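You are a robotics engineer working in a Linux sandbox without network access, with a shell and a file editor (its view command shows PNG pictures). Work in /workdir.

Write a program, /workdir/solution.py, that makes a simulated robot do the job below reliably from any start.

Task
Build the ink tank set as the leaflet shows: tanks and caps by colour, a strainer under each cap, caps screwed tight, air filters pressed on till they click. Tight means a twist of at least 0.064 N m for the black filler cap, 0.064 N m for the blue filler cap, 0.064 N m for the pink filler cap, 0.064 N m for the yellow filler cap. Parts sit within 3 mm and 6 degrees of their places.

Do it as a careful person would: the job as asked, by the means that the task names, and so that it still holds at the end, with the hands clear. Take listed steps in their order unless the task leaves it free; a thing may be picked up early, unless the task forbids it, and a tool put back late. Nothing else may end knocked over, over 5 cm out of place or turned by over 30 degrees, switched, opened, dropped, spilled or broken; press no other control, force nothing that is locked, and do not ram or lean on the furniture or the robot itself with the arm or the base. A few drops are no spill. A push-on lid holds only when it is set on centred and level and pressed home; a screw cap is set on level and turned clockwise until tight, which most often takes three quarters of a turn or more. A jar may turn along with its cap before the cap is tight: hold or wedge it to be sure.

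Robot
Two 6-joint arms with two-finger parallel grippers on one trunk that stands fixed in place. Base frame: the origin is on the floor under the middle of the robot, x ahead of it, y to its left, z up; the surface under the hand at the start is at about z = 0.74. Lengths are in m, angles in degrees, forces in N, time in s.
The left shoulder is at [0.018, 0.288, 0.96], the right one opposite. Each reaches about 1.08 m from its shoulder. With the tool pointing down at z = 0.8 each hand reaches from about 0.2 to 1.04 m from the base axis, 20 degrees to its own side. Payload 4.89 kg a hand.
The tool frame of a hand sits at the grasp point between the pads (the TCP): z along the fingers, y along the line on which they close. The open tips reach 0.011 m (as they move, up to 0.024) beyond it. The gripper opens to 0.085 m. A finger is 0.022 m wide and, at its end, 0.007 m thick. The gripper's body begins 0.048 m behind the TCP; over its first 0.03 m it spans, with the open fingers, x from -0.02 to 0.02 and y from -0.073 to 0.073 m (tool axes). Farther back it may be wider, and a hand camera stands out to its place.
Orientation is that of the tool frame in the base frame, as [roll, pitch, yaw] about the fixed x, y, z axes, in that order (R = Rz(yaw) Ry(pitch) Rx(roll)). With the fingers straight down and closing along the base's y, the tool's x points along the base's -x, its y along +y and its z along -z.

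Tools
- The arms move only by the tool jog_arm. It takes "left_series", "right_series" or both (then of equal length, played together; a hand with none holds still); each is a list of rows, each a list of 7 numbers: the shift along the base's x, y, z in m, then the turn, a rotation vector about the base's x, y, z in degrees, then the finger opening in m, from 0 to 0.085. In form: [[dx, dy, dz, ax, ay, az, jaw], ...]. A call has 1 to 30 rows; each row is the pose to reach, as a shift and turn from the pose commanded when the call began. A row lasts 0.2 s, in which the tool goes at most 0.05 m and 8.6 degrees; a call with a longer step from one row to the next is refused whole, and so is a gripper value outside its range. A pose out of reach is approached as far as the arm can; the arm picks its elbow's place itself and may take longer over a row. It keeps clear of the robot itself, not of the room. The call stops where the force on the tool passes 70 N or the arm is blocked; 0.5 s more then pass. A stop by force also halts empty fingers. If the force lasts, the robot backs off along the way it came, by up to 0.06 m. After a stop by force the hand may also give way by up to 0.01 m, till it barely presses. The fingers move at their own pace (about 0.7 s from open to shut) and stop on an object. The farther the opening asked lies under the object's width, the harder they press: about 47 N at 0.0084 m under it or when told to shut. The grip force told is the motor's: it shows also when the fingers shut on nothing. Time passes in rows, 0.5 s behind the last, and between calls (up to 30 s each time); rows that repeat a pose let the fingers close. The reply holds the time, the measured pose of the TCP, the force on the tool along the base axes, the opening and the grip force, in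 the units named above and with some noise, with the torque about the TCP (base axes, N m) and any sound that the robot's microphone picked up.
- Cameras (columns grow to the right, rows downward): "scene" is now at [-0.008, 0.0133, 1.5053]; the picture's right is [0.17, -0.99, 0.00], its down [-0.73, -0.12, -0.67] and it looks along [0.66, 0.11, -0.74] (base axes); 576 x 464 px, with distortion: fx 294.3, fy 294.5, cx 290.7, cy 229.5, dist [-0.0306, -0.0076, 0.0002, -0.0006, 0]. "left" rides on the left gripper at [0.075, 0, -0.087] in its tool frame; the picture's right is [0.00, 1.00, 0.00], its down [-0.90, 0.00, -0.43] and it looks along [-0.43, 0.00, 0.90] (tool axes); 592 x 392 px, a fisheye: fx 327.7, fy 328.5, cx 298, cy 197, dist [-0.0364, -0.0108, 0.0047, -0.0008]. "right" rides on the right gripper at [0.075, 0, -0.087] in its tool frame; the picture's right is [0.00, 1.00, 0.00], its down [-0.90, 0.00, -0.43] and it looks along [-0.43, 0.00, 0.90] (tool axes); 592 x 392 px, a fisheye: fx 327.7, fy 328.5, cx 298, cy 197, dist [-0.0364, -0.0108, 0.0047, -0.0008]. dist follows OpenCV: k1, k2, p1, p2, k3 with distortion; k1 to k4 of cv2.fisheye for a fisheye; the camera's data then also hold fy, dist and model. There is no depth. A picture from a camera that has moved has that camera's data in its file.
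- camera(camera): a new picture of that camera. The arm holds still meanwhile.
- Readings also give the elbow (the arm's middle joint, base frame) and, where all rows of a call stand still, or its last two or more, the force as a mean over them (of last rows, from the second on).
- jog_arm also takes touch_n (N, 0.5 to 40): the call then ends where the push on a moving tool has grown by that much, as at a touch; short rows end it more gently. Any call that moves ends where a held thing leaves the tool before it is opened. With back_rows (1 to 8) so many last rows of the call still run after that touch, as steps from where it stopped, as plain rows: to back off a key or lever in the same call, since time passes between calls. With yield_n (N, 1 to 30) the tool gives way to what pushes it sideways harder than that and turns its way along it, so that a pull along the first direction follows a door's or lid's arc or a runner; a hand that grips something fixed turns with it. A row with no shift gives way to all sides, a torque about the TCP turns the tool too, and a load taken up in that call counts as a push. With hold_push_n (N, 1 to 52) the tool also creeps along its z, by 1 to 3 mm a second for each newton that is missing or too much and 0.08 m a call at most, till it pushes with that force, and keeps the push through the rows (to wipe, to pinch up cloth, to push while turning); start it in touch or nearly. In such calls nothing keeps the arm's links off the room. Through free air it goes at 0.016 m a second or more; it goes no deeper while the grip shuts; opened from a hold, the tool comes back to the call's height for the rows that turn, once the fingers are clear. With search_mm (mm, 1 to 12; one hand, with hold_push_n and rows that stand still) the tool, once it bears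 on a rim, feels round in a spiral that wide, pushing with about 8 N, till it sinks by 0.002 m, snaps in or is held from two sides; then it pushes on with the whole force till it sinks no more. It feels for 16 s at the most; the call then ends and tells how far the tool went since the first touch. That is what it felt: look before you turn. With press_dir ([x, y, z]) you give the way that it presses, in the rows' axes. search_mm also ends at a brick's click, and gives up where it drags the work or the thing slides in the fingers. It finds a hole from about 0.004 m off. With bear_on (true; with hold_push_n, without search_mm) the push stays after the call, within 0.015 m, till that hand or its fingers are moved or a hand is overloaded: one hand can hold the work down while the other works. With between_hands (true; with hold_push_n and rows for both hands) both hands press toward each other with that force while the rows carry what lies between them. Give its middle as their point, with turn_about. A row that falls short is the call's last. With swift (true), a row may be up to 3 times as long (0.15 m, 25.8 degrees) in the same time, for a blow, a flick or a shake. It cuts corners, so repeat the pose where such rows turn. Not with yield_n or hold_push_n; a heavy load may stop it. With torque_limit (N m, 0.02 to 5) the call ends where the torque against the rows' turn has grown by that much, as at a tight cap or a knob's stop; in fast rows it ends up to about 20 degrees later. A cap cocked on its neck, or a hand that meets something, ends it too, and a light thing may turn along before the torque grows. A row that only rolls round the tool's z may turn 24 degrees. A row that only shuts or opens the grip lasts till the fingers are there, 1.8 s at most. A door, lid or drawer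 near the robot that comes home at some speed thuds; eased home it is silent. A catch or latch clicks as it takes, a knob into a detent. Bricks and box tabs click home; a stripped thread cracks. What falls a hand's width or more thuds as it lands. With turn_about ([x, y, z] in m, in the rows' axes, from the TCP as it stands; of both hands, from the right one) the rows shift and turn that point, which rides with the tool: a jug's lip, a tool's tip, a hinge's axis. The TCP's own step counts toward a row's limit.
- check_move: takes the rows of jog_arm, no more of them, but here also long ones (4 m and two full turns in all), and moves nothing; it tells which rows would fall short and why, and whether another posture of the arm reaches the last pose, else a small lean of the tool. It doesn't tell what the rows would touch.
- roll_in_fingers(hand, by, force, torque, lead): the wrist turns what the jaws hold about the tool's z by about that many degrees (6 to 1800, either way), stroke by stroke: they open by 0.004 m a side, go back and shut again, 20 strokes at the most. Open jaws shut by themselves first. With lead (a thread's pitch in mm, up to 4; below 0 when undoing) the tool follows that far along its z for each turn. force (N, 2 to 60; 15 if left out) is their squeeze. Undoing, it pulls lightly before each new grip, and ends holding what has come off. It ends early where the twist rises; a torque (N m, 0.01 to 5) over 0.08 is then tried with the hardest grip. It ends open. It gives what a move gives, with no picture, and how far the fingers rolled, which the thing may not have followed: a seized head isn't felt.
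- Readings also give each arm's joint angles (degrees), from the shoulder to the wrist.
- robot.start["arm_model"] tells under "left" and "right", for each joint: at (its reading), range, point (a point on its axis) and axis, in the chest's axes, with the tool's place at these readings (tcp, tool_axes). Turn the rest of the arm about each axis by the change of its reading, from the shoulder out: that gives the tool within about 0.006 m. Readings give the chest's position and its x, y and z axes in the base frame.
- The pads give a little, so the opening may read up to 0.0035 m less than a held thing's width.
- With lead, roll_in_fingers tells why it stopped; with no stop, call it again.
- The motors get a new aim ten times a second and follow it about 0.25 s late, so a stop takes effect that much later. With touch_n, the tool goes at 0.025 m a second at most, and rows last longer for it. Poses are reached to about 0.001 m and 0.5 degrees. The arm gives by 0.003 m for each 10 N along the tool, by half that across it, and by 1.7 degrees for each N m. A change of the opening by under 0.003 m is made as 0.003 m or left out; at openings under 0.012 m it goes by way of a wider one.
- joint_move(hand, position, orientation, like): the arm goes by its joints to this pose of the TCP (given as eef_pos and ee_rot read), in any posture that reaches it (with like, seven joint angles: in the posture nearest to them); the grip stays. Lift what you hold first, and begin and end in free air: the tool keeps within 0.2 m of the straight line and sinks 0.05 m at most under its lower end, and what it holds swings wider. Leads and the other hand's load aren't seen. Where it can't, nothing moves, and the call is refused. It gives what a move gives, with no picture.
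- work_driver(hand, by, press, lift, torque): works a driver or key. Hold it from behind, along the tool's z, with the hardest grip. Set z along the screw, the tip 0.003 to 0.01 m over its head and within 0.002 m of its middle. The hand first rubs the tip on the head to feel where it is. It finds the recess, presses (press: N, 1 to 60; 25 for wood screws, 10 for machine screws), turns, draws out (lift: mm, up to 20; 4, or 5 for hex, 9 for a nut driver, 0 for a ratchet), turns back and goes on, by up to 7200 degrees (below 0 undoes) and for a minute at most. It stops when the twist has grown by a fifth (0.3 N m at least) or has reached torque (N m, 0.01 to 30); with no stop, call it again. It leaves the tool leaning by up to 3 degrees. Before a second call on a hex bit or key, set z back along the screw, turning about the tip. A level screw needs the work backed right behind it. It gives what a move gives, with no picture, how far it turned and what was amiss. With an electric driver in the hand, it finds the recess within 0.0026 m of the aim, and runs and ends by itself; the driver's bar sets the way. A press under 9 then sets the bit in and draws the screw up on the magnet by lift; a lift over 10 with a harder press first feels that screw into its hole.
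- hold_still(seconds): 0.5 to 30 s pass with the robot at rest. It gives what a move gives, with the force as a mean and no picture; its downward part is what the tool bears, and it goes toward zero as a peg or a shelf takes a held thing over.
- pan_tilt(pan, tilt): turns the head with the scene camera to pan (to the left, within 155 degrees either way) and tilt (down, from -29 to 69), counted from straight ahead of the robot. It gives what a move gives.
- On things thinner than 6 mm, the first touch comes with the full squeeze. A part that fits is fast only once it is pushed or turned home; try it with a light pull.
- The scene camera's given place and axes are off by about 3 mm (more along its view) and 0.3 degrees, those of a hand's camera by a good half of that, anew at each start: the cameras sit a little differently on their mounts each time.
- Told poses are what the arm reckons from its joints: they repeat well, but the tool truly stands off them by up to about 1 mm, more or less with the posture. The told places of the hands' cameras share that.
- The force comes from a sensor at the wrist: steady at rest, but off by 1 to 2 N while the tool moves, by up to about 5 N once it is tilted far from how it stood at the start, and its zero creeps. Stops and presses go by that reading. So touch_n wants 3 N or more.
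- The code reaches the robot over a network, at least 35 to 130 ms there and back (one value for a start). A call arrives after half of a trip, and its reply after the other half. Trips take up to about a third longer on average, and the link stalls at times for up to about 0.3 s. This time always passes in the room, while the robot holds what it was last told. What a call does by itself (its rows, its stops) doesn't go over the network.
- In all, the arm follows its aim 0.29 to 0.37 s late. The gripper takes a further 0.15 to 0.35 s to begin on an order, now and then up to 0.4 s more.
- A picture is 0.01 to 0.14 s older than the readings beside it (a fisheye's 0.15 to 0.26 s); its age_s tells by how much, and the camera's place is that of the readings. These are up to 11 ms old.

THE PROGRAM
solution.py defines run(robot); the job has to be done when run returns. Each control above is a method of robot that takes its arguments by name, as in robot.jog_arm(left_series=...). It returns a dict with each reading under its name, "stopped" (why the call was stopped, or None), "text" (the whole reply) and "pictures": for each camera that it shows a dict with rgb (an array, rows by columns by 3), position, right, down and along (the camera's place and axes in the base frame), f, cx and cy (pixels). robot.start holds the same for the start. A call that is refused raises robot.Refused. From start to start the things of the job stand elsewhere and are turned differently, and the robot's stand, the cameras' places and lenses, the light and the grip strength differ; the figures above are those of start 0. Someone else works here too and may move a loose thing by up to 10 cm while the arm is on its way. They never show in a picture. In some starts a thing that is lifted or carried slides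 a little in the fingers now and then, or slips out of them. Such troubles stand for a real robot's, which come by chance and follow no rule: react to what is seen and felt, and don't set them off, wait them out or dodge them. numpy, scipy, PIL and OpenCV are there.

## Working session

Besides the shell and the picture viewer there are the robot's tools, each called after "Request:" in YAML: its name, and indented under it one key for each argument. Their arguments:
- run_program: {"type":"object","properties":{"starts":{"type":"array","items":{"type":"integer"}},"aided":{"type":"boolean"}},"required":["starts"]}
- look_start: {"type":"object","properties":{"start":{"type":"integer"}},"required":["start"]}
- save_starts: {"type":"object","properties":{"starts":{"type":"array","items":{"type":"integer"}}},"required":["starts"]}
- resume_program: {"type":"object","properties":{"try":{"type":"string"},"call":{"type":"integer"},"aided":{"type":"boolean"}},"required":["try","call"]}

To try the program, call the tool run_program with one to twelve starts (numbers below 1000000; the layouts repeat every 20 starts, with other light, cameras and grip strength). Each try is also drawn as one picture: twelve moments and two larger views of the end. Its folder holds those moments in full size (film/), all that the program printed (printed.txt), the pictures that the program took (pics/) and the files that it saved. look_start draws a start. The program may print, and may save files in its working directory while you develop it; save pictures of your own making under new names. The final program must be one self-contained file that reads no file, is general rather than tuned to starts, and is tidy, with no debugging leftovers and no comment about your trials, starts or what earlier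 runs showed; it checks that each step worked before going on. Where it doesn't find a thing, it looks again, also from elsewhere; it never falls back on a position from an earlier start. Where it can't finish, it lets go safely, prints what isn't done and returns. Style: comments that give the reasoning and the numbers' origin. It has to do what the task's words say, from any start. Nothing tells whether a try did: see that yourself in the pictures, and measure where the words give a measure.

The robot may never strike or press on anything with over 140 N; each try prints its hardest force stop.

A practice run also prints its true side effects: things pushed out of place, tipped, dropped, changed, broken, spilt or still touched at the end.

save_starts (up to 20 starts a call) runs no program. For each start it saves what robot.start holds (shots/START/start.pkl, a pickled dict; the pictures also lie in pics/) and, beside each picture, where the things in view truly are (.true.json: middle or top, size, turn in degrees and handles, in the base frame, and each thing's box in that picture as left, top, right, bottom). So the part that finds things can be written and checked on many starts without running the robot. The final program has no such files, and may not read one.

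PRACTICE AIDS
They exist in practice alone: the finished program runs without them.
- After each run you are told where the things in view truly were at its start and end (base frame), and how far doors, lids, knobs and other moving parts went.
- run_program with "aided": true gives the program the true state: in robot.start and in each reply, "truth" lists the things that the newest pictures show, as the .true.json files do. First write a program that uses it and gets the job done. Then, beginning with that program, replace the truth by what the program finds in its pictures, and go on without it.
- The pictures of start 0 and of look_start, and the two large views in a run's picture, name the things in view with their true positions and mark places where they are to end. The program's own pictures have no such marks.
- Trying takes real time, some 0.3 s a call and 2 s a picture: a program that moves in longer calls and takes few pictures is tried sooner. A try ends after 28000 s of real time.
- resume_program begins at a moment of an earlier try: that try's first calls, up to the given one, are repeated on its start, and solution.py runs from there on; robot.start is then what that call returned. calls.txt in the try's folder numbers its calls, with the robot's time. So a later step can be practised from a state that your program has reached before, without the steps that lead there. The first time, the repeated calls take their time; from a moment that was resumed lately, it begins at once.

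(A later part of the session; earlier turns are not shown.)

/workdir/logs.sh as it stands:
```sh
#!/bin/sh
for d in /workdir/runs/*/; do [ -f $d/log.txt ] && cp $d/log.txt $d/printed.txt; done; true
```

Request:
run_program:
  starts: [20,21,22,23,24,25,26,27,28,29]

```text
start 20: the program ran to its end; ended at 960 s after 482 calls; force stops 0; side effects: none; picture: runs/026_start20/film.png
truly, at the start (base frame, m): tank holder middle [0.678, 0.155, 0.754], turned -84.0 degrees; black ink tank middle [0.629, 0.548, 0.786], turned 97.0 degrees; ink strainer middle [0.781, -0.077, 0.752], turned 9.0 degrees; blue ink tank middle [0.606, 0.433, 0.786], turned 88.0 degrees; ink strainer middle [0.73, -0.121, 0.752], turned 31.0 degrees; pink ink tank middle [0.796, 0.602, 0.786], turned 67.0 degrees; ink strainer middle [0.692, -0.189, 0.752], turned 135.0 degrees; yellow ink tank middle [0.694, 0.378, 0.786], turned 11.0 degrees; ink strainer middle [0.646, -0.17, 0.752], turned -168.0 degrees; tank cover plate middle [0.814, 0.43, 0.754], turned -97.0 degrees; black filler cap middle [0.658, 0.008, 0.752], turned 28.0 degrees; air filter middle [0.787, 0.069, 0.75], turned -91.0 degrees; blue filler cap middle [0.601, -0.275, 0.752], turned -45.0 degrees; air filter middle [0.809, 0.008, 0.75], turned 83.0 degrees; pink filler cap middle [0.562, 0.015, 0.752], turned -165.0 degrees; air filter middle [0.653, -0.07, 0.75], turned 175.0 degrees
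truly, at the end (base frame, m): tank holder middle [0.678, 0.156, 0.754], turned -84.0 degrees; black ink tank middle [0.678, 0.234, 0.794], turned -84.0 degrees; blue ink tank middle [0.684, 0.182, 0.794], turned -84.0 degrees; pink ink tank middle [0.69, 0.13, 0.794], turned -84.0 degrees; yellow ink tank middle [0.696, 0.079, 0.794], turned -84.0 degrees; tank cover plate middle [0.687, 0.155, 0.82], turned -84.0 degrees; black filler cap middle [0.667, 0.233, 0.838], turned 2.0 degrees; air filter middle [0.702, 0.184, 0.834], turned -107.0 degrees; blue filler cap middle [0.673, 0.181, 0.838], turned 10.0 degrees; air filter middle [0.708, 0.132, 0.834], turned 104.0 degrees; pink filler cap middle [0.679, 0.129, 0.838], turned -130.0 degrees; air filter middle [0.696, 0.236, 0.834], turned -148.0 degrees; yellow filler cap middle [0.685, 0.078, 0.838], turned -21.0 degrees; air filter middle [0.713, 0.08, 0.834], turned 20.0 degrees
Again, since the air filter slipped out of the fingers
END real 1703 cpu 83 calls 481

start 21: the program ran to its end; ended at 887 s after 373 calls; force stops 0; side effects: ink cap blue is still touched; picture: runs/026_start21/film.png
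truly, at the start (base frame, m): tank holder middle [0.593, 0.131, 0.754], turned 108.0 degrees; black ink tank middle [0.461, 0.421, 0.786], turned 46.0 degrees; ink strainer middle [0.58, -0.029, 0.752], turned 110.0 degrees; blue ink tank middle [0.399, 0.173, 0.786], turned -176.0 degrees; ink strainer middle [0.7, -0.078, 0.752], turned 113.0 degrees; pink ink tank middle [0.46, 0.536, 0.786], turned -133.0 degrees; ink strainer middle [0.63, -0.216, 0.753], turned -90.0 degrees; yellow ink tank middle [0.389, 0.276, 0.786], turned 50.0 degrees; ink strainer middle [0.7, -0.161, 0.752], turned 5.0 degrees; tank cover plate middle [0.636, 0.409, 0.754], turned -85.0 degrees; black filler cap middle [0.362, -0.163, 0.752], turned -24.0 degrees; air filter middle [0.58, -0.075, 0.75], turned 48.0 degrees; blue filler cap middle [0.394, -0.302, 0.752], turned -83.0 degrees; air filter middle [0.538, -0.039, 0.75], turned 163.0 degrees; pink filler cap middle [0.427, 0.011, 0.752], turned -174.0 degrees; air filter middle [0.449, -0.18, 0.75], turned 136.0 degrees
truly, at the end (base frame, m): tank holder middle [0.592, 0.126, 0.754], turned 109.0 degrees; black ink tank middle [0.609, 0.05, 0.794], turned 109.0 degrees; blue ink tank middle [0.592, 0.099, 0.794], turned 109.0 degrees; ink strainer middle [0.602, 0.102, 0.835], turned 160.0 degrees; pink ink tank middle [0.575, 0.148, 0.794], turned 109.0 degrees; ink strainer middle [0.585, 0.151, 0.835], turned -26.0 degrees; yellow ink tank middle [0.558, 0.197, 0.794], turned 109.0 degrees; ink strainer middle [0.568, 0.2, 0.835], turned 45.0 degrees; tank cover plate middle [0.584, 0.123, 0.82], turned 109.0 degrees; black filler cap middle [0.619, 0.053, 0.839], turned 136.0 degrees; air filter middle [0.58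, -0.075, 0.75], turned 48.0 degrees; blue filler cap middle [0.471, -0.599, 1.065], turned 107.0 degrees; air filter middle [0.538, -0.039, 0.75], turned 163.0 degrees; pink filler cap middle [0.427, 0.011, 0.752], turned -174.0 degrees; air filter middle [0.449, -0.18, 0.75], turned 136.0 degrees; yellow filler cap middle [0.558, -0.145, 0.752], turned -51.0 degrees
Again, since the yellow tank slipped out of the fingers
Again, since the cover plate slipped out of the fingers
Again, since the blue cap slipped out of the fingers
Again, since the blue cap can't be brought into reach
Again, since there is no free spot for the blue cap
Again, since the right hand didn't get there: out of reach
Again, since there is no free spot for the blue cap
Again, since there is no free spot for the blue cap
Again, since there is no free spot for the blue cap
Again, since there is no free spot for the blue cap
Stopped: there is no free spot for the blue cap
Again, since there is no free spot for the blue cap
Again, since there is no free spot for the blue cap
Again, since there is no free spot for the blue cap
Again, since there is no free spot for the blue cap
Again, since there is no free spot for the blue cap
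Again, since there is no free spot for the blue cap
Again, since there is no free spot for the blue cap
Again, since there is no free spot for the blue cap
END real 1258 cpu 117 calls 372

start 22: the program ran to its end; ended at 1117 s after 571 calls; force stops 0; side effects: none; picture: runs/026_start22/film.png
truly, at the start (base frame, m): tank holder middle [0.607, 0.163, 0.754], turned -172.0 degrees; black ink tank middle [0.547, 0.522, 0.786], turned 175.0 degrees; ink strainer middle [0.776, 0.006, 0.752], turned 127.0 degrees; blue ink tank middle [0.47, 0.37, 0.786], turned 5.0 degrees; ink strainer middle [0.764, -0.088, 0.752], turned -145.0 degrees; pink ink tank middle [0.443, 0.701, 0.786], turned -75.0 degrees; ink strainer middle [0.735, -0.144, 0.752], turned -158.0 degrees; yellow ink tank middle [0.553, 0.422, 0.786], turned 41.0 degrees; ink strainer middle [0.617, -0.34, 0.752], turned -163.0 degrees; tank cover plate middle [0.721, 0.404, 0.754], turned -112.0 degrees; black filler cap middle [0.574, -0.036, 0.752], turned -82.0 degrees; air filter middle [0.707, 0.041, 0.75], turned 19.0 degrees; blue filler cap middle [0.419, -0.201, 0.752], turned 159.0 degrees; air filter middle [0.612, -0.129, 0.75], turned -85.0 degrees; pink filler cap middle [0.481, -0.108, 0.752], turned -173.0 degrees; air filter middle [0.621, -0.174, 0.75], turned -99.0 degrees
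truly, at the end (base frame, m): tank holder middle [0.607, 0.163, 0.754], turned -172.0 degrees; black ink tank middle [0.686, 0.164, 0.794], turned -172.0 degrees; blue ink tank middle [0.634, 0.157, 0.794], turned -173.0 degrees; pink ink tank middle [0.583, 0.15, 0.794], turned -173.0 degrees; yellow ink tank middle [0.531, 0.143, 0.794], turned -173.0 degrees; tank cover plate middle [0.608, 0.153, 0.82], turned -173.0 degrees; black filler cap middle [0.684, 0.175, 0.838], turned -133.0 degrees; air filter middle [0.533, 0.126, 0.834], turned -56.0 degrees; blue filler cap middle [0.633, 0.168, 0.838], turned 124.0 degrees; air filter middle [0.688, 0.146, 0.834], turned -150.0 degrees; pink filler cap middle [0.581, 0.161, 0.838], turned 150.0 degrees; air filter middle [0.636, 0.139, 0.834], turned -146.0 degrees; yellow filler cap middle [0.53, 0.154, 0.838], turned -77.0 degrees; air filter middle [0.585, 0.132, 0.834], turned 17.0 degrees
Again, since the blue tank slipped out of the fingers
Again, since the cover plate slipped out of the fingers
Again, since the strainer slipped out of the fingers
Again, since the strainer needs another grip
Again, since the strainer needs another grip
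Again, since the yellow cap slipped out of the fingers
Again, since the air filter isn't where it was
END real 1857 cpu 85 calls 570

start 23: the program ran to its end; ended at 1312 s after 645 calls; force stops 0; side effects: none; picture: runs/026_start23/film.png
truly, at the start (base frame, m): tank holder middle [0.811, 0.201, 0.754], turned 54.0 degrees; black ink tank middle [0.661, 0.513, 0.786], turned 101.0 degrees; ink strainer middle [0.884, -0.002, 0.752], turned -11.0 degrees; blue ink tank middle [0.661, 0.393, 0.786], turned 97.0 degrees; ink strainer middle [0.759, -0.141, 0.752], turned 10.0 degrees; pink ink tank middle [0.614, 0.599, 0.786], turned 151.0 degrees; ink strainer middle [0.71, -0.153, 0.752], turned -23.0 degrees; yellow ink tank middle [0.757, 0.462, 0.786], turned -73.0 degrees; ink strainer middle [0.892, -0.151, 0.752], turned 158.0 degrees; tank cover plate middle [0.88, 0.436, 0.754], turned -88.0 degrees; black filler cap middle [0.766, 0.034, 0.752], turned 114.0 degrees; air filter middle [0.637, 0.098, 0.75], turned 147.0 degrees; blue filler cap middle [0.624, -0.139, 0.752], turned 60.0 degrees; air filter middle [0.683, -0.05, 0.75], turned 27.0 degrees; pink filler cap middle [0.605, -0.034, 0.752], turned -27.0 degrees; air filter middle [0.69, -0.211, 0.75], turned 148.0 degrees
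truly, at the end (base frame, m): tank holder middle [0.811, 0.201, 0.754], turned 54.0 degrees; black ink tank middle [0.759, 0.143, 0.794], turned 55.0 degrees; blue ink tank middle [0.789, 0.185, 0.794], turned 54.0 degrees; pink ink tank middle [0.819, 0.228, 0.794], turned 54.0 degrees; yellow ink tank middle [0.849, 0.269, 0.794], turned 54.0 degrees; tank cover plate middle [0.804, 0.206, 0.82], turned -126.0 degrees; black filler cap middle [0.768, 0.137, 0.838], turned 107.0 degrees; air filter middle [0.744, 0.153, 0.834], turned 126.0 degrees; blue filler cap middle [0.797, 0.179, 0.838], turned 55.0 degrees; air filter middle [0.774, 0.196, 0.834], turned 21.0 degrees; pink filler cap middle [0.828, 0.221, 0.838], turned -34.0 degrees; air filter middle [0.804, 0.238, 0.834], turned 143.0 degrees; yellow filler cap middle [0.858, 0.263, 0.838], turned 146.0 degrees; air filter middle [0.835, 0.28, 0.834], turned 17.0 degrees
Again, since the blue tank slipped out of the fingers
Again, since the cover plate slipped out of the fingers
Again, since the strainer slipped out of the fingers
END real 1958 cpu 102 calls 644

start 24: the program ran to its end; ended at 1434 s after 672 calls; force stops 0; side effects: none; picture: runs/026_start24/film.png
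truly, at the start (base frame, m): tank holder middle [0.662, 0.179, 0.754], turned -21.0 degrees; black ink tank middle [0.661, 0.59, 0.786], turned 139.0 degrees; ink strainer middle [0.917, -0.023, 0.752], turned 168.0 degrees; blue ink tank middle [0.545, 0.31, 0.786], turned 5.0 degrees; ink strainer middle [0.713, -0.199, 0.752], turned 56.0 degrees; pink ink tank middle [0.818, 0.548, 0.786], turned 162.0 degrees; ink strainer middle [0.72, -0.117, 0.752], turned -167.0 degrees; yellow ink tank middle [0.574, 0.419, 0.786], turned 71.0 degrees; ink strainer middle [0.973, -0.135, 0.752], turned 115.0 degrees; tank cover plate middle [0.714, 0.429, 0.754], turned -101.0 degrees; black filler cap middle [0.629, -0.169, 0.752], turned -170.0 degrees; air filter middle [0.702, 0.048, 0.75], turned 41.0 degrees; blue filler cap middle [0.533, -0.258, 0.752], turned -164.0 degrees; air filter middle [0.652, -0.051, 0.75], turned -113.0 degrees; pink filler cap middle [0.549, 0.048, 0.752], turned -42.0 degrees; air filter middle [0.673, -0.097, 0.75], turned -87.0 degrees
truly, at the end (base frame, m): tank holder middle [0.662, 0.178, 0.754], turned -21.0 degrees; black ink tank middle [0.592, 0.215, 0.794], turned -21.0 degrees; blue ink tank middle [0.641, 0.196, 0.794], turned -21.0 degrees; pink ink tank middle [0.69, 0.178, 0.794], turned -21.0 degrees; yellow ink tank middle [0.738, 0.159, 0.794], turned -21.0 degrees; tank cover plate middle [0.666, 0.187, 0.82], turned -21.0 degrees; black filler cap middle [0.588, 0.205, 0.838], turned -71.0 degrees; air filter middle [0.696, 0.195, 0.834], turned -84.0 degrees; blue filler cap middle [0.637, 0.186, 0.838], turned -47.0 degrees; air filter middle [0.745, 0.176, 0.834], turned -128.0 degrees; pink filler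 cap middle [0.686, 0.168, 0.838], turned 60.0 degrees; air filter middle [0.599, 0.232, 0.834], turned 12.0 degrees; yellow filler cap middle [0.734, 0.149, 0.838], turned 76.0 degrees; air filter middle [0.647, 0.213, 0.834], turned -61.0 degrees; cover rest middle [0.714, 0.429, 0.746], turned -101.0 degrees
Again, since the pink tank slipped out of the fingers
Again, since the pink tank slipped out of the fingers
Again, since the strainer slipped out of the fingers
Again, since the air filter isn't where it was
Again, since the air filter slipped out of the fingers
END real 2122 cpu 112 calls 671

start 25: the program ran to its end; ended at 1232 s after 613 calls; force stops 0; side effects: none; picture: runs/026_start25/film.png
truly, at the start (base frame, m): tank holder middle [0.804, 0.121, 0.754], turned -65.0 degrees; black ink tank middle [0.646, 0.43, 0.786], turned 163.0 degrees; ink strainer middle [0.879, -0.068, 0.752], turned -101.0 degrees; blue ink tank middle [0.6, 0.21, 0.786], turned -14.0 degrees; ink strainer middle [0.76, -0.241, 0.752], turned 30.0 degrees; pink ink tank middle [0.742, 0.499, 0.786], turned 77.0 degrees; ink strainer middle [0.82, -0.16, 0.753], turned -93.0 degrees; yellow ink tank middle [0.646, 0.344, 0.786], turned 74.0 degrees; ink strainer middle [0.897, -0.303, 0.752], turned -121.0 degrees; tank cover plate middle [0.874, 0.388, 0.754], turned -65.0 degrees; black filler cap middle [0.746, -0.187, 0.752], turned -54.0 degrees; air filter middle [0.664, -0.064, 0.75], turned 28.0 degrees; blue filler cap middle [0.636, -0.349, 0.752], turned 80.0 degrees; air filter middle [0.691, -0.131, 0.75], turned -62.0 degrees; pink filler cap middle [0.607, 0.077, 0.752], turned -147.0 degrees; air filter middle [0.763,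 -0.131, 0.75], turned -94.0 degrees
truly, at the end (base frame, m): tank holder middle [0.805, 0.12, 0.754], turned -65.0 degrees; black ink tank middle [0.78, 0.195, 0.794], turned -66.0 degrees; blue ink tank middle [0.802, 0.148, 0.794], turned -66.0 degrees; pink ink tank middle [0.824, 0.101, 0.794], turned -66.0 degrees; yellow ink tank middle [0.845, 0.053, 0.794], turned -65.0 degrees; tank cover plate middle [0.813, 0.123, 0.82], turned -65.0 degrees; black filler cap middle [0.77, 0.191, 0.838], turned 0.0 degrees; air filter middle [0.796, 0.202, 0.834], turned 83.0 degrees; blue filler cap middle [0.792, 0.143, 0.838], turned 133.0 degrees; air filter middle [0.818, 0.155, 0.834], turned -6.0 degrees; pink filler cap middle [0.814, 0.096, 0.838], turned -108.0 degrees; air filter middle [0.84, 0.108, 0.834], turned -38.0 degrees; yellow filler cap middle [0.835, 0.048, 0.838], turned -163.0 degrees; air filter middle [0.862, 0.06, 0.834], turned 159.0 degrees
Again, since the blue cap slipped out of the fingers
Again, since the air filter isn't where it was
END real 1993 cpu 91 calls 612

start 26: the program ran to its end; ended at 1230 s after 597 calls; force stops 0; side effects: none; picture: runs/026_start26/film.png
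truly, at the start (base frame, m): tank holder middle [0.646, 0.095, 0.754], turned -23.0 degrees; black ink tank middle [0.539, 0.46, 0.786], turned 61.0 degrees; ink strainer middle [0.828, -0.077, 0.752], turned -109.0 degrees; blue ink tank middle [0.578, 0.362, 0.786], turned -115.0 degrees; ink strainer middle [0.733, -0.133, 0.752], turned -164.0 degrees; pink ink tank middle [0.668, 0.619, 0.786], turned -38.0 degrees; ink strainer middle [0.7, -0.331, 0.752], turned -121.0 degrees; yellow ink tank middle [0.576, 0.282, 0.786], turned -136.0 degrees; ink strainer middle [0.918, -0.288, 0.752], turned 25.0 degrees; tank cover plate middle [0.815, 0.372, 0.754], turned -100.0 degrees; black filler cap middle [0.593, -0.144, 0.752], turned 168.0 degrees; air filter middle [0.683, -0.075, 0.75], turned 160.0 degrees; blue filler cap middle [0.532, -0.191, 0.752], turned -56.0 degrees; air filter middle [0.771, -0.06, 0.75], turned 57.0 degrees; pink filler cap middle [0.516, -0.053, 0.752], turned 131.0 degrees; air filter middle [0.69, -0.157, 0.75], turned -74.0 degrees
truly, at the end (base frame, m): tank holder middle [0.646, 0.095, 0.754], turned -24.0 degrees; black ink tank middle [0.579, 0.135, 0.794], turned -24.0 degrees; blue ink tank middle [0.626, 0.114, 0.794], turned -24.0 degrees; pink ink tank middle [0.674, 0.093, 0.794], turned -24.0 degrees; yellow ink tank middle [0.721, 0.072, 0.794], turned -24.0 degrees; tank cover plate middle [0.65, 0.103, 0.82], turned -24.0 degrees; black filler cap middle [0.574, 0.125, 0.838], turned -96.0 degrees; air filter middle [0.586, 0.151, 0.834], turned -103.0 degrees; blue filler cap middle [0.622, 0.104, 0.838], turned 60.0 degrees; air filter middle [0.681, 0.109, 0.834], turned -177.0 degrees; pink filler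 cap middle [0.669, 0.083, 0.838], turned -127.0 degrees; air filter middle [0.634, 0.13, 0.834], turned 23.0 degrees; yellow filler cap middle [0.716, 0.062, 0.838], turned 41.0 degrees; air filter middle [0.728, 0.089, 0.834], turned 146.0 degrees
Again, since the black tank slipped out of the fingers
Again, since the cover plate slipped out of the fingers
Again, since the blue cap isn't where it was
Again, since the air filter slipped out of the fingers
END real 1980 cpu 112 calls 596

start 27: the program ran to its end; ended at 1008 s after 463 calls; force stops 0; side effects: none; picture: runs/026_start27/film.png
truly, at the start (base frame, m): tank holder middle [0.685, 0.165, 0.754], turned 1.0 degrees; black ink tank middle [0.56, 0.513, 0.786], turned -12.0 degrees; ink strainer middle [0.679, 0.019, 0.752], turned -72.0 degrees; blue ink tank middle [0.542, 0.32, 0.786], turned 72.0 degrees; ink strainer middle [0.779, -0.006, 0.753], turned -105.0 degrees; pink ink tank middle [0.549, 0.602, 0.786], turned 87.0 degrees; ink strainer middle [0.659, -0.148, 0.752], turned -156.0 degrees; yellow ink tank middle [0.688, 0.325, 0.786], turned 126.0 degrees; ink strainer middle [0.796, -0.177, 0.752], turned 153.0 degrees; tank cover plate middle [0.728, 0.519, 0.754], turned -118.0 degrees; black filler cap middle [0.511, 0.06, 0.752], turned 8.0 degrees; air filter middle [0.559, 0.007, 0.75], turned -12.0 degrees; blue filler cap middle [0.493, -0.177, 0.752], turned 167.0 degrees; air filter middle [0.531, -0.029, 0.75], turned 171.0 degrees; pink filler cap middle [0.559, 0.078, 0.752], turned 91.0 degrees; air filter middle [0.492, -0.067, 0.75], turned 176.0 degrees
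truly, at the end (base frame, m): tank holder middle [0.685, 0.165, 0.754], turned 2.0 degrees; black ink tank middle [0.607, 0.172, 0.794], turned 1.0 degrees; blue ink tank middle [0.659, 0.173, 0.794], turned 1.0 degrees; ink strainer middle [0.711, 0.164, 0.835], turned -179.0 degrees; pink ink tank middle [0.71, 0.174, 0.794], turned 2.0 degrees; yellow ink tank middle [0.762, 0.176, 0.794], turned 2.0 degrees; ink strainer middle [0.763, 0.165, 0.835], turned 160.0 degrees; tank cover plate middle [0.684, 0.174, 0.82], turned 1.0 degrees; black filler cap middle [0.607, 0.161, 0.838], turned -65.0 degrees; air filter middle [0.559, 0.007, 0.75], turned -12.0 degrees; blue filler cap middle [0.659, 0.162, 0.838], turned 123.0 degrees; air filter middle [0.531, -0.029, 0.75], turned 171.0 degrees; pink filler cap middle [0.684, 0.113, 0.758], turned 140.0 degrees; air filter middle [0.492, -0.067, 0.75], turned 176.0 degrees; yellow filler cap middle [0.617, -0.06, 0.752], turned -167.0 degrees; air filter middle [0.616, -0.235, 0.75], turned 117.0 degrees
Again, since the strainer slipped out of the fingers
Again, since the strainer slipped out of the fingers
Again, since the strainer isn't where it was
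Again, since the pink cap slipped out of the fingers
Again, since the pink cap isn't where it was
Again, since the pink cap isn't where it was
Again, since the pink cap isn't where it was
Again, since the pink cap isn't where it was
Again, since the pink cap isn't where it was
Again, since the pink cap isn't where it was
Again, since the pink cap isn't where it was
Stopped: the pink cap isn't where it was
END real 1451 cpu 135 calls 462

start 28: the program ran to its end; ended at 1178 s after 586 calls; force stops 0; side effects: none; picture: runs/026_start28/film.png
truly, at the start (base frame, m): tank holder middle [0.747, 0.236, 0.754], turned 63.0 degrees; black ink tank middle [0.604, 0.484, 0.786], turned 20.0 degrees; ink strainer middle [0.923, 0.01, 0.752], turned -139.0 degrees; blue ink tank middle [0.601, 0.276, 0.786], turned -132.0 degrees; ink strainer middle [0.827, -0.048, 0.753], turned -92.0 degrees; pink ink tank middle [0.72, 0.608, 0.786], turned 149.0 degrees; ink strainer middle [0.773, -0.12, 0.752], turned 115.0 degrees; yellow ink tank middle [0.749, 0.43, 0.786], turned -169.0 degrees; ink strainer middle [0.915, -0.145, 0.752], turned 22.0 degrees; tank cover plate middle [0.868, 0.494, 0.754], turned -106.0 degrees; black filler cap middle [0.745, 0.028, 0.752], turned -91.0 degrees; air filter middle [0.731, -0.046, 0.75], turned 113.0 degrees; blue filler cap middle [0.588, -0.194, 0.752], turned -11.0 degrees; air filter middle [0.693, -0.048, 0.75], turned -18.0 degrees; pink filler cap middle [0.593, 0.12, 0.752], turned 125.0 degrees; air filter middle [0.696, -0.128, 0.75], turned -74.0 degrees
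truly, at the end (base frame, m): tank holder middle [0.747, 0.236, 0.754], turned 63.0 degrees; black ink tank middle [0.703, 0.17, 0.794], turned 63.0 degrees; blue ink tank middle [0.728, 0.216, 0.794], turned 63.0 degrees; pink ink tank middle [0.752, 0.263, 0.794], turned 63.0 degrees; yellow ink tank middle [0.775, 0.309, 0.794], turned 62.0 degrees; tank cover plate middle [0.739, 0.24, 0.82], turned 63.0 degrees; black filler cap middle [0.713, 0.165, 0.838], turned -103.0 degrees; air filter middle [0.712, 0.225, 0.834], turned 116.0 degrees; blue filler cap middle [0.738, 0.211, 0.838], turned 7.0 degrees; air filter middle [0.687, 0.178, 0.834], turned -15.0 degrees; pink filler cap middle [0.761, 0.258, 0.838], turned 84.0 degrees; air filter middle [0.736, 0.271, 0.834], turned -71.0 degrees; yellow filler cap middle [0.785, 0.304, 0.838], turned -142.0 degrees; air filter middle [0.759, 0.317, 0.834], turned -45.0 degrees
Again, since the strainer isn't where it was
Again, since the pink cap slipped out of the fingers
Again, since the air filter slipped out of the fingers
Again, since the air filter isn't where it was
Again, since the air filter isn't where it was
END real 1897 cpu 99 calls 585

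start 29: the program ran to its end; ended at 1158 s after 566 calls; force stops 0; side effects: none; picture: runs/026_start29/film.png
truly, at the start (base frame, m): tank holder middle [0.639, 0.114, 0.754], turned -4.0 degrees; black ink tank middle [0.542, 0.486, 0.786], turned -120.0 degrees; ink strainer middle [0.629, -0.04, 0.752], turned -83.0 degrees; blue ink tank middle [0.547, 0.237, 0.786], turned -139.0 degrees; ink strainer middle [0.738, -0.133, 0.753], turned -14.0 degrees; pink ink tank middle [0.662, 0.604, 0.786], turned -171.0 degrees; ink strainer middle [0.802, -0.135, 0.752], turned -10.0 degrees; yellow ink tank middle [0.596, 0.344, 0.786], turned -109.0 degrees; ink strainer middle [0.803, -0.264, 0.752], turned 31.0 degrees; tank cover plate middle [0.832, 0.421, 0.754], turned -89.0 degrees; black filler cap middle [0.539, -0.068, 0.752], turned 76.0 degrees; air filter middle [0.5, 0.094, 0.75], turned -117.0 degrees; blue filler cap middle [0.594, -0.31, 0.752], turned 155.0 degrees; air filter middle [0.612, -0.116, 0.75], turned 72.0 degrees; pink filler cap middle [0.505, -0.136, 0.752], turned 154.0 degrees; air filter middle [0.659, -0.174, 0.75], turned -66.0 degrees
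truly, at the end (base frame, m): tank holder middle [0.639, 0.114, 0.754], turned -4.0 degrees; black ink tank middle [0.562, 0.128, 0.794], turned -4.0 degrees; blue ink tank middle [0.614, 0.125, 0.794], turned -4.0 degrees; pink ink tank middle [0.666, 0.121, 0.794], turned -4.0 degrees; yellow ink tank middle [0.718, 0.117, 0.794], turned -4.0 degrees; tank cover plate middle [0.64, 0.122, 0.82], turned -4.0 degrees; black filler cap middle [0.561, 0.117, 0.838], turned 20.0 degrees; air filter middle [0.564, 0.146, 0.834], turned 134.0 degrees; blue filler cap middle [0.613, 0.114, 0.838], turned 103.0 degrees; air filter middle [0.615, 0.143, 0.834], turned 8.0 degrees; pink filler cap middle [0.665, 0.11, 0.838], turned 110.0 degrees; air filter middle [0.719, 0.135, 0.834], turned -130.0 degrees; yellow filler cap middle [0.717, 0.106, 0.838], turned -61.0 degrees; air filter middle [0.667, 0.139, 0.834], turned 105.0 degrees
Again, since the black tank slipped out of the fingers
Again, since the pink tank slipped out of the fingers
Again, since the cover plate slipped out of the fingers
Again, since the fingers didn't close on the cover plate
END real 1917 cpu 97 calls 565
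```

```bash
cd /workdir; ./logs.sh; python3 summ.py runs/026_* | cut -c1-900
```

```text
== runs/026_start20 END real 1703 cpu 83 calls 481
 tan:0
  blue tank 1 t106 p0: L105 INJECT ('tank', 2, 'peck', 0.5294616501459218) blue tank (683.6 182.3 757.0) y-84.0 l0.1; L125 SLIDE (0.2 -0.5 75.6) [0.4 0.  0.2]
 tan:0 tan:0 pla:0 str:0
  strainer 1 t310 p0: L298 SLIDE (-0.2 -0.2 44.3) [0.1 0.7 0. ]
  strainer 2 t344 p0: L334 INJECT ('strainer', 3, 'peck', 0.9111092471713271) strainer (679.1 129.5 822.8) y5.9 l0.1
 str:0 cap:0 cap:0 cap:0 cap:0 fil:0
  air filter 1 t780 p0: L670 INJECT ('filter', 2, 'peck', 0.03616371656120865) air filter (701.9 184.5 834.6) y6.0 l0.1; L673 !the air filter slipped out of the fingers
 fil:0
  air filter 3 t869 p0: L739 relocate; L772 SLIDE (-0.4 0.0 32.4) [ 0. -0. -0.]

== runs/026_start21 END real 1258 cpu 117 calls 372
 tan:0 tan:0 tan:0
  yellow tank 3 t176 p0: L143 relocate; L182 INJECT ('tank', 4, 'carry', 0.6416956370459664) yellow tank (525.0 247.0 790.3) y100.2 l0.1; L185 !the yellow tank slipped out of the fingers; L189 find
  cover plate t284 p0: L257 !the cover plate slipped out of the fingers; L261 find
 str:0 str:0 str:0 str:0 cap:0
  blue cap 1 t577 p0: L493 relocate; L526 SLIDE (-5.8 0.7 37.1) [  0.2 -16.6   0.1]; L547 INJECT ('cap', 3, 'carry', 0.7985343961701785) blue cap (618.6 112.5 863.9) y18.1 l0.2; L548 heard thud; L550 !the blue cap slipped out of the fingers; L560 find; L565 relocate; L566 push_clear; ...25 more; L748 !there is no free spot for the blue cap; L751 !there is no free spot for the blue cap

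== runs/026_start22 END real 1857 cpu 85 calls 570
 tan:0
  blue tank 1 t102 p0: L99 !the blue tank slipped out of the fingers; L103 find
 tan:0
  yellow tank 3 t211 p0: L206 SLIDE (-0.9 -0.2 71.2) [ 0.1 -0.   0.3]
  cover plate t253 p0: L237 INJECT ('plate', 1, 'carry', 0.1285290474806391) cover plate (721.0 404.7 808.3) y-111.4 l0.0; L240 !the cover plate slipped out of the fingers; L244 find
  strainer 0 t335 p0: L312 INJECT ('strainer', 1, 'carry', 0.682582302200762) strainer (694.2 127.0 853.1) y-67.3 l0.1; L315 !the strainer slipped out of the fingers
 str:0
  strainer 2 t416 p0: L380 relocate
  strainer 3 t484 p0: L434 find; L439 relocate; L447 !the strainer needs another grip; L451 relocate; L458 !the strainer needs another grip; L462 relocate
 cap:0 cap:0 cap:0
  yellow cap 3 t831 p0: L726 SLIDE (0.0 -0.1 33.4) [-0.   0.2 -0. ]; L731 INJECT ('cap', 4, 'near', 0.36805486572103485) yellow cap (529.4 155.2 862.0) y-82.4 l0.3; L734 !the yellow cap slipped out of the fingers
  air filter 0 t926 p0: L790 !the air filter isn't where it was
 fil:0 fil:0
  air filter 3 t1067 p0: L916 find

== runs/026_start23 END real 1958 cpu 102 calls 644
 tan:0
  blue tank 1 t102 p0: L99 INJECT ('tank', 2, 'carry', 0.0509409978832549) blue tank (660.8 393.3 786.9) y97.1 l0.4; L102 !the blue tank slipped out of the fingers; L106 find; L140 relocate; L162 relocate
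 tan:0 tan:0
  cover plate t308 p0: L291 INJECT ('plate', 1, 'carry', 0.8767947942929201) cover plate (830.8 197.3 885.2) y85.3 l0.3; L294 !the cover plate slipped out of the fingers; L304 find; L315 relocate
 str:0 str:0
  strainer 2 t519 p0: L457 relocate; L498 INJECT ('strainer', 3, 'carry', 0.19313065604987467) strainer (707.1 288.2 789.6) y-5.6 l0.5; L501 !the strainer slipped out of the fingers; L505 relocate
  strainer 3 t652 p0: L562 find; L567 relocate; L590 relocate
 cap:0 cap:0 cap:0 cap:0 fil:0 fil:0 fil:0
  air filter 3 t1227 p0: L1004 relocate

== runs/026_start24 END real 2122 cpu 112 calls 671
 tan:0 tan:0
  pink tank 2 t144 p0: L129 !the pink tank slipped out of the fingers; L133 find; L176 INJECT ('tank', 4, 'carry', 0.46063325455324544) pink tank (805.6 217.7 790.1) y16.9 l0.2; L179 !the pink tank slipped out of the fingers; L183 find; L216 relocate; L238 relocate
  yellow tank 3 t324 p0: L322 SLIDE (0.7 0.1 68.8) [-0.   0.5  0.1]
 pla:0 str:0 str:0
  strainer 2 t481 p0: L440 relocate; L479 INJECT ('strainer', 4, 'carry', 0.43909138507812495) strainer (693.5 62.6 799.8) y23.9 l0.2; L482 !the strainer slipped out of the fingers; L486 relocate
  strainer 3 t632 p0: L541 find; L546 relocate
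 cap:0 cap:0 cap:0 cap:0
  air filter 0 t1058 p0: L845 !the air filter isn't where it was; L863 INJECT ('filter', 1, 'carry', 0.1521147335005809) air filter (637.3 -30.7 780.9) y-22.5 l0.4; L866 !the air filter slipped out of the fingers
 fil:0
  air filter 2 t1191 p0: L962 find; L967 relocate; L990 relocate
  air filter 3 t1326 p0: L1068 find; L1073 relocate

== runs/026_start25 END real 1993 cpu 91 calls 612
 tan:0 tan:0 tan:0 tan:0 pla:0
  strainer 0 t271 p0: L218 relocate
  strainer 1 t341 p0: L272 relocate; L317 INJECT ('strainer', 3, 'peck', 0.9673235406900283) strainer (791.1 143.3 822.8) y25.1 l0.1
  strainer 2 t414 p0: L329 relocate
  strainer 3 t486 p0: L383 relocate
  black cap 0 t556 p0: L437 relocate
  blue cap 1 t681 p0: L521 relocate; L559 INJECT ('cap', 3, 'carry', 0.8776894938038302) blue cap (806.5 150.2 868.2) y24.7 l0.3; L560 heard thud; L562 !the blue cap slipped out of the fingers; L572 find
 cap:0
  yellow cap 3 t919 p0: L698 relocate
 fil:0
  air filter 1 t1085 p0: L830 !the air filter isn't where it was
  air filter 2 t1138 p0: L895 INJECT ('filter', 4, 'peck', 0.35679377199864903) air filter (839.8 108.0 830.1) y24.9 l0.1; L915 SLIDE (0.6 0.1 35.7) [ 0.2 -0.1  0. ]
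 fil:0
== runs/026_start26 END real 1980 cpu 112 calls 596

  black tank 0 t28 p0: L87 SLIDE (-0.4 0.5 79.6) [-0.3 -0.2  0.1]; L90 INJECT ('tank', 1, 'near', 0.5652390875532269) black tank (632.8 109.6 790.6) y-23.0 l0.7; L93 !the black tank slipped out of the fingers; L97 find; L173 relocate
 tan:0
  pink tank 2 t227 p0: L284 SLIDE (0.2 0.2 69.6) [0.  0.1 0.2]
  yellow tank 3 t265 p0: L329 SLIDE (-0.3 0.2 85.4) [-0.   1.3  0. ]
  cover plate t306 p0: L366 INJECT ('plate', 1, 'peck', 0.6047111291615684) cover plate (648.8 103.0 828.0) y-23.1 l0.1; L369 !the cover plate slipped out of the fingers
 str:0
  strainer 1 t394 p0: L429 relocate
  strainer 2 t464 p0: L483 relocate
  strainer 3 t534 p0: L537 relocate
 cap:0
  blue cap 1 t686 p0: L657 !the blue cap isn't where it was
 cap:0
  yellow cap 3 t877 p0: L786 relocate
 fil:0
  air filter 1 t1047 p0: L939 SLIDE (-0.4 0.1 35.0) [0.3 0.2 0. ]
  air filter 2 t1090 p0: L984 INJECT ('filter', 3, 'near', 0.7926010459061553) air filter (680.5 109.3 839.5) y66.6 l0.3; L987 !the air filter slipped out of the fingers
  air filter 3 t1138 p0: L1016 relocate

== runs/026_start27 END real 1451 cpu 135 calls 462
 tan:0 tan:0 tan:0 tan:0 pla:0
  strainer 0 t270 p0: L248 SLIDE (-0.7 0.2 46.0) [-0.   0.2 -0. ]
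 str:0 str:0
  strainer 3 t358 p0: L323 relocate; L361 INJECT ('strainer', 4, 'carry', 0.9896609248701624) strainer (762.7 153.2 867.4) y-88.6 l0.0; L364 !the strainer slipped out of the fingers; L374 find; L379 relocate; L416 !the strainer slipped out of the fingers; L420 find; L433 survey; L504 !the strainer isn't where it was; L508 relocate; L546 relocate
 cap:0 cap:0
  pink cap 2 t837 p0: L730 INJECT ('cap', 3, 'carry', 0.9265279822291643) pink cap (710.6 146.9 867.7) y-88.4 l0.1; L731 heard thud; L733 !the pink cap slipped out of the fingers; L744 find; L757 !the pink cap isn't where it was; L761 find; L774 !the pink cap isn't where it was; L778 find; ...8 more; L859 !the pink cap isn't where it was; L860 Stopped: the pink cap isn't where it was

== runs/026_start28 END real 1897 cpu 99 calls 585
 tan:0
  blue tank 1 t101 p0: L105 INJECT ('tank', 2, 'peck', 0.7246670681132222) blue tank (727.5 216.8 751.4) y63.3 l0.1
 tan:0 tan:0 pla:0 str:0 str:0
  strainer 2 t334 p0: L281 relocate
  strainer 3 t394 p0: L334 relocate; L344 !the strainer isn't where it was; L348 find; L353 relocate
 cap:0 cap:0
  pink cap 2 t653 p0: L537 INJECT ('cap', 3, 'carry', 0.31638635859239284) pink cap (610.2 234.9 780.8) y-18.8 l0.1; L540 !the pink cap slipped out of the fingers; L544 find
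 cap:0 fil:0 fil:0 fil:0
  air filter 3 t973 p0: L783 relocate; L821 INJECT ('filter', 4, 'carry', 0.7102680593034341) air filter (722.3 321.6 866.8) y-21.8 l0.1; L822 heard thud; L824 !the air filter slipped out of the fingers; L828 find; L833 relocate; L842 !the air filter isn't where it was; L846 relocate; ...2 more; L894 SLIDE (-17.0 0.4 23.5) [ 122.7    0.2 -131.5]; L900 relocate

== runs/026_start29 END real 1917 cpu 97 calls 565

  black tank 0 t28 p0: L70 INJECT ('tank', 1, 'carry', 0.019597786555613284) black tank (542.2 485.0 787.0) y-119.5 l0.6; L73 !the black tank slipped out of the fingers; L77 find
 tan:0
  pink tank 2 t174 p0: L191 !the pink tank slipped out of the fingers; L195 find
 tan:0
  cover plate t284 p0: L301 INJECT ('plate', 1, 'carry', 0.6181872196835619) cover plate (652.0 298.2 818.1) y-31.0 l0.1; L304 !the cover plate slipped out of the fingers; L308 find; L329 !the fingers didn't close on the cover plate
 str:0 str:0
  strainer 2 t444 p0: L440 relocate; L485 INJECT ('strainer', 4, 'peck', 0.9856022198375417) strainer (664.9 110.3 822.8) y-94.5 l0.1
  strainer 3 t522 p0: L497 relocate
 cap:0
  blue cap 1 t682 p0: L609 relocate
 cap:0 cap:0 fil:0 fil:0 fil:0 fil:0
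```

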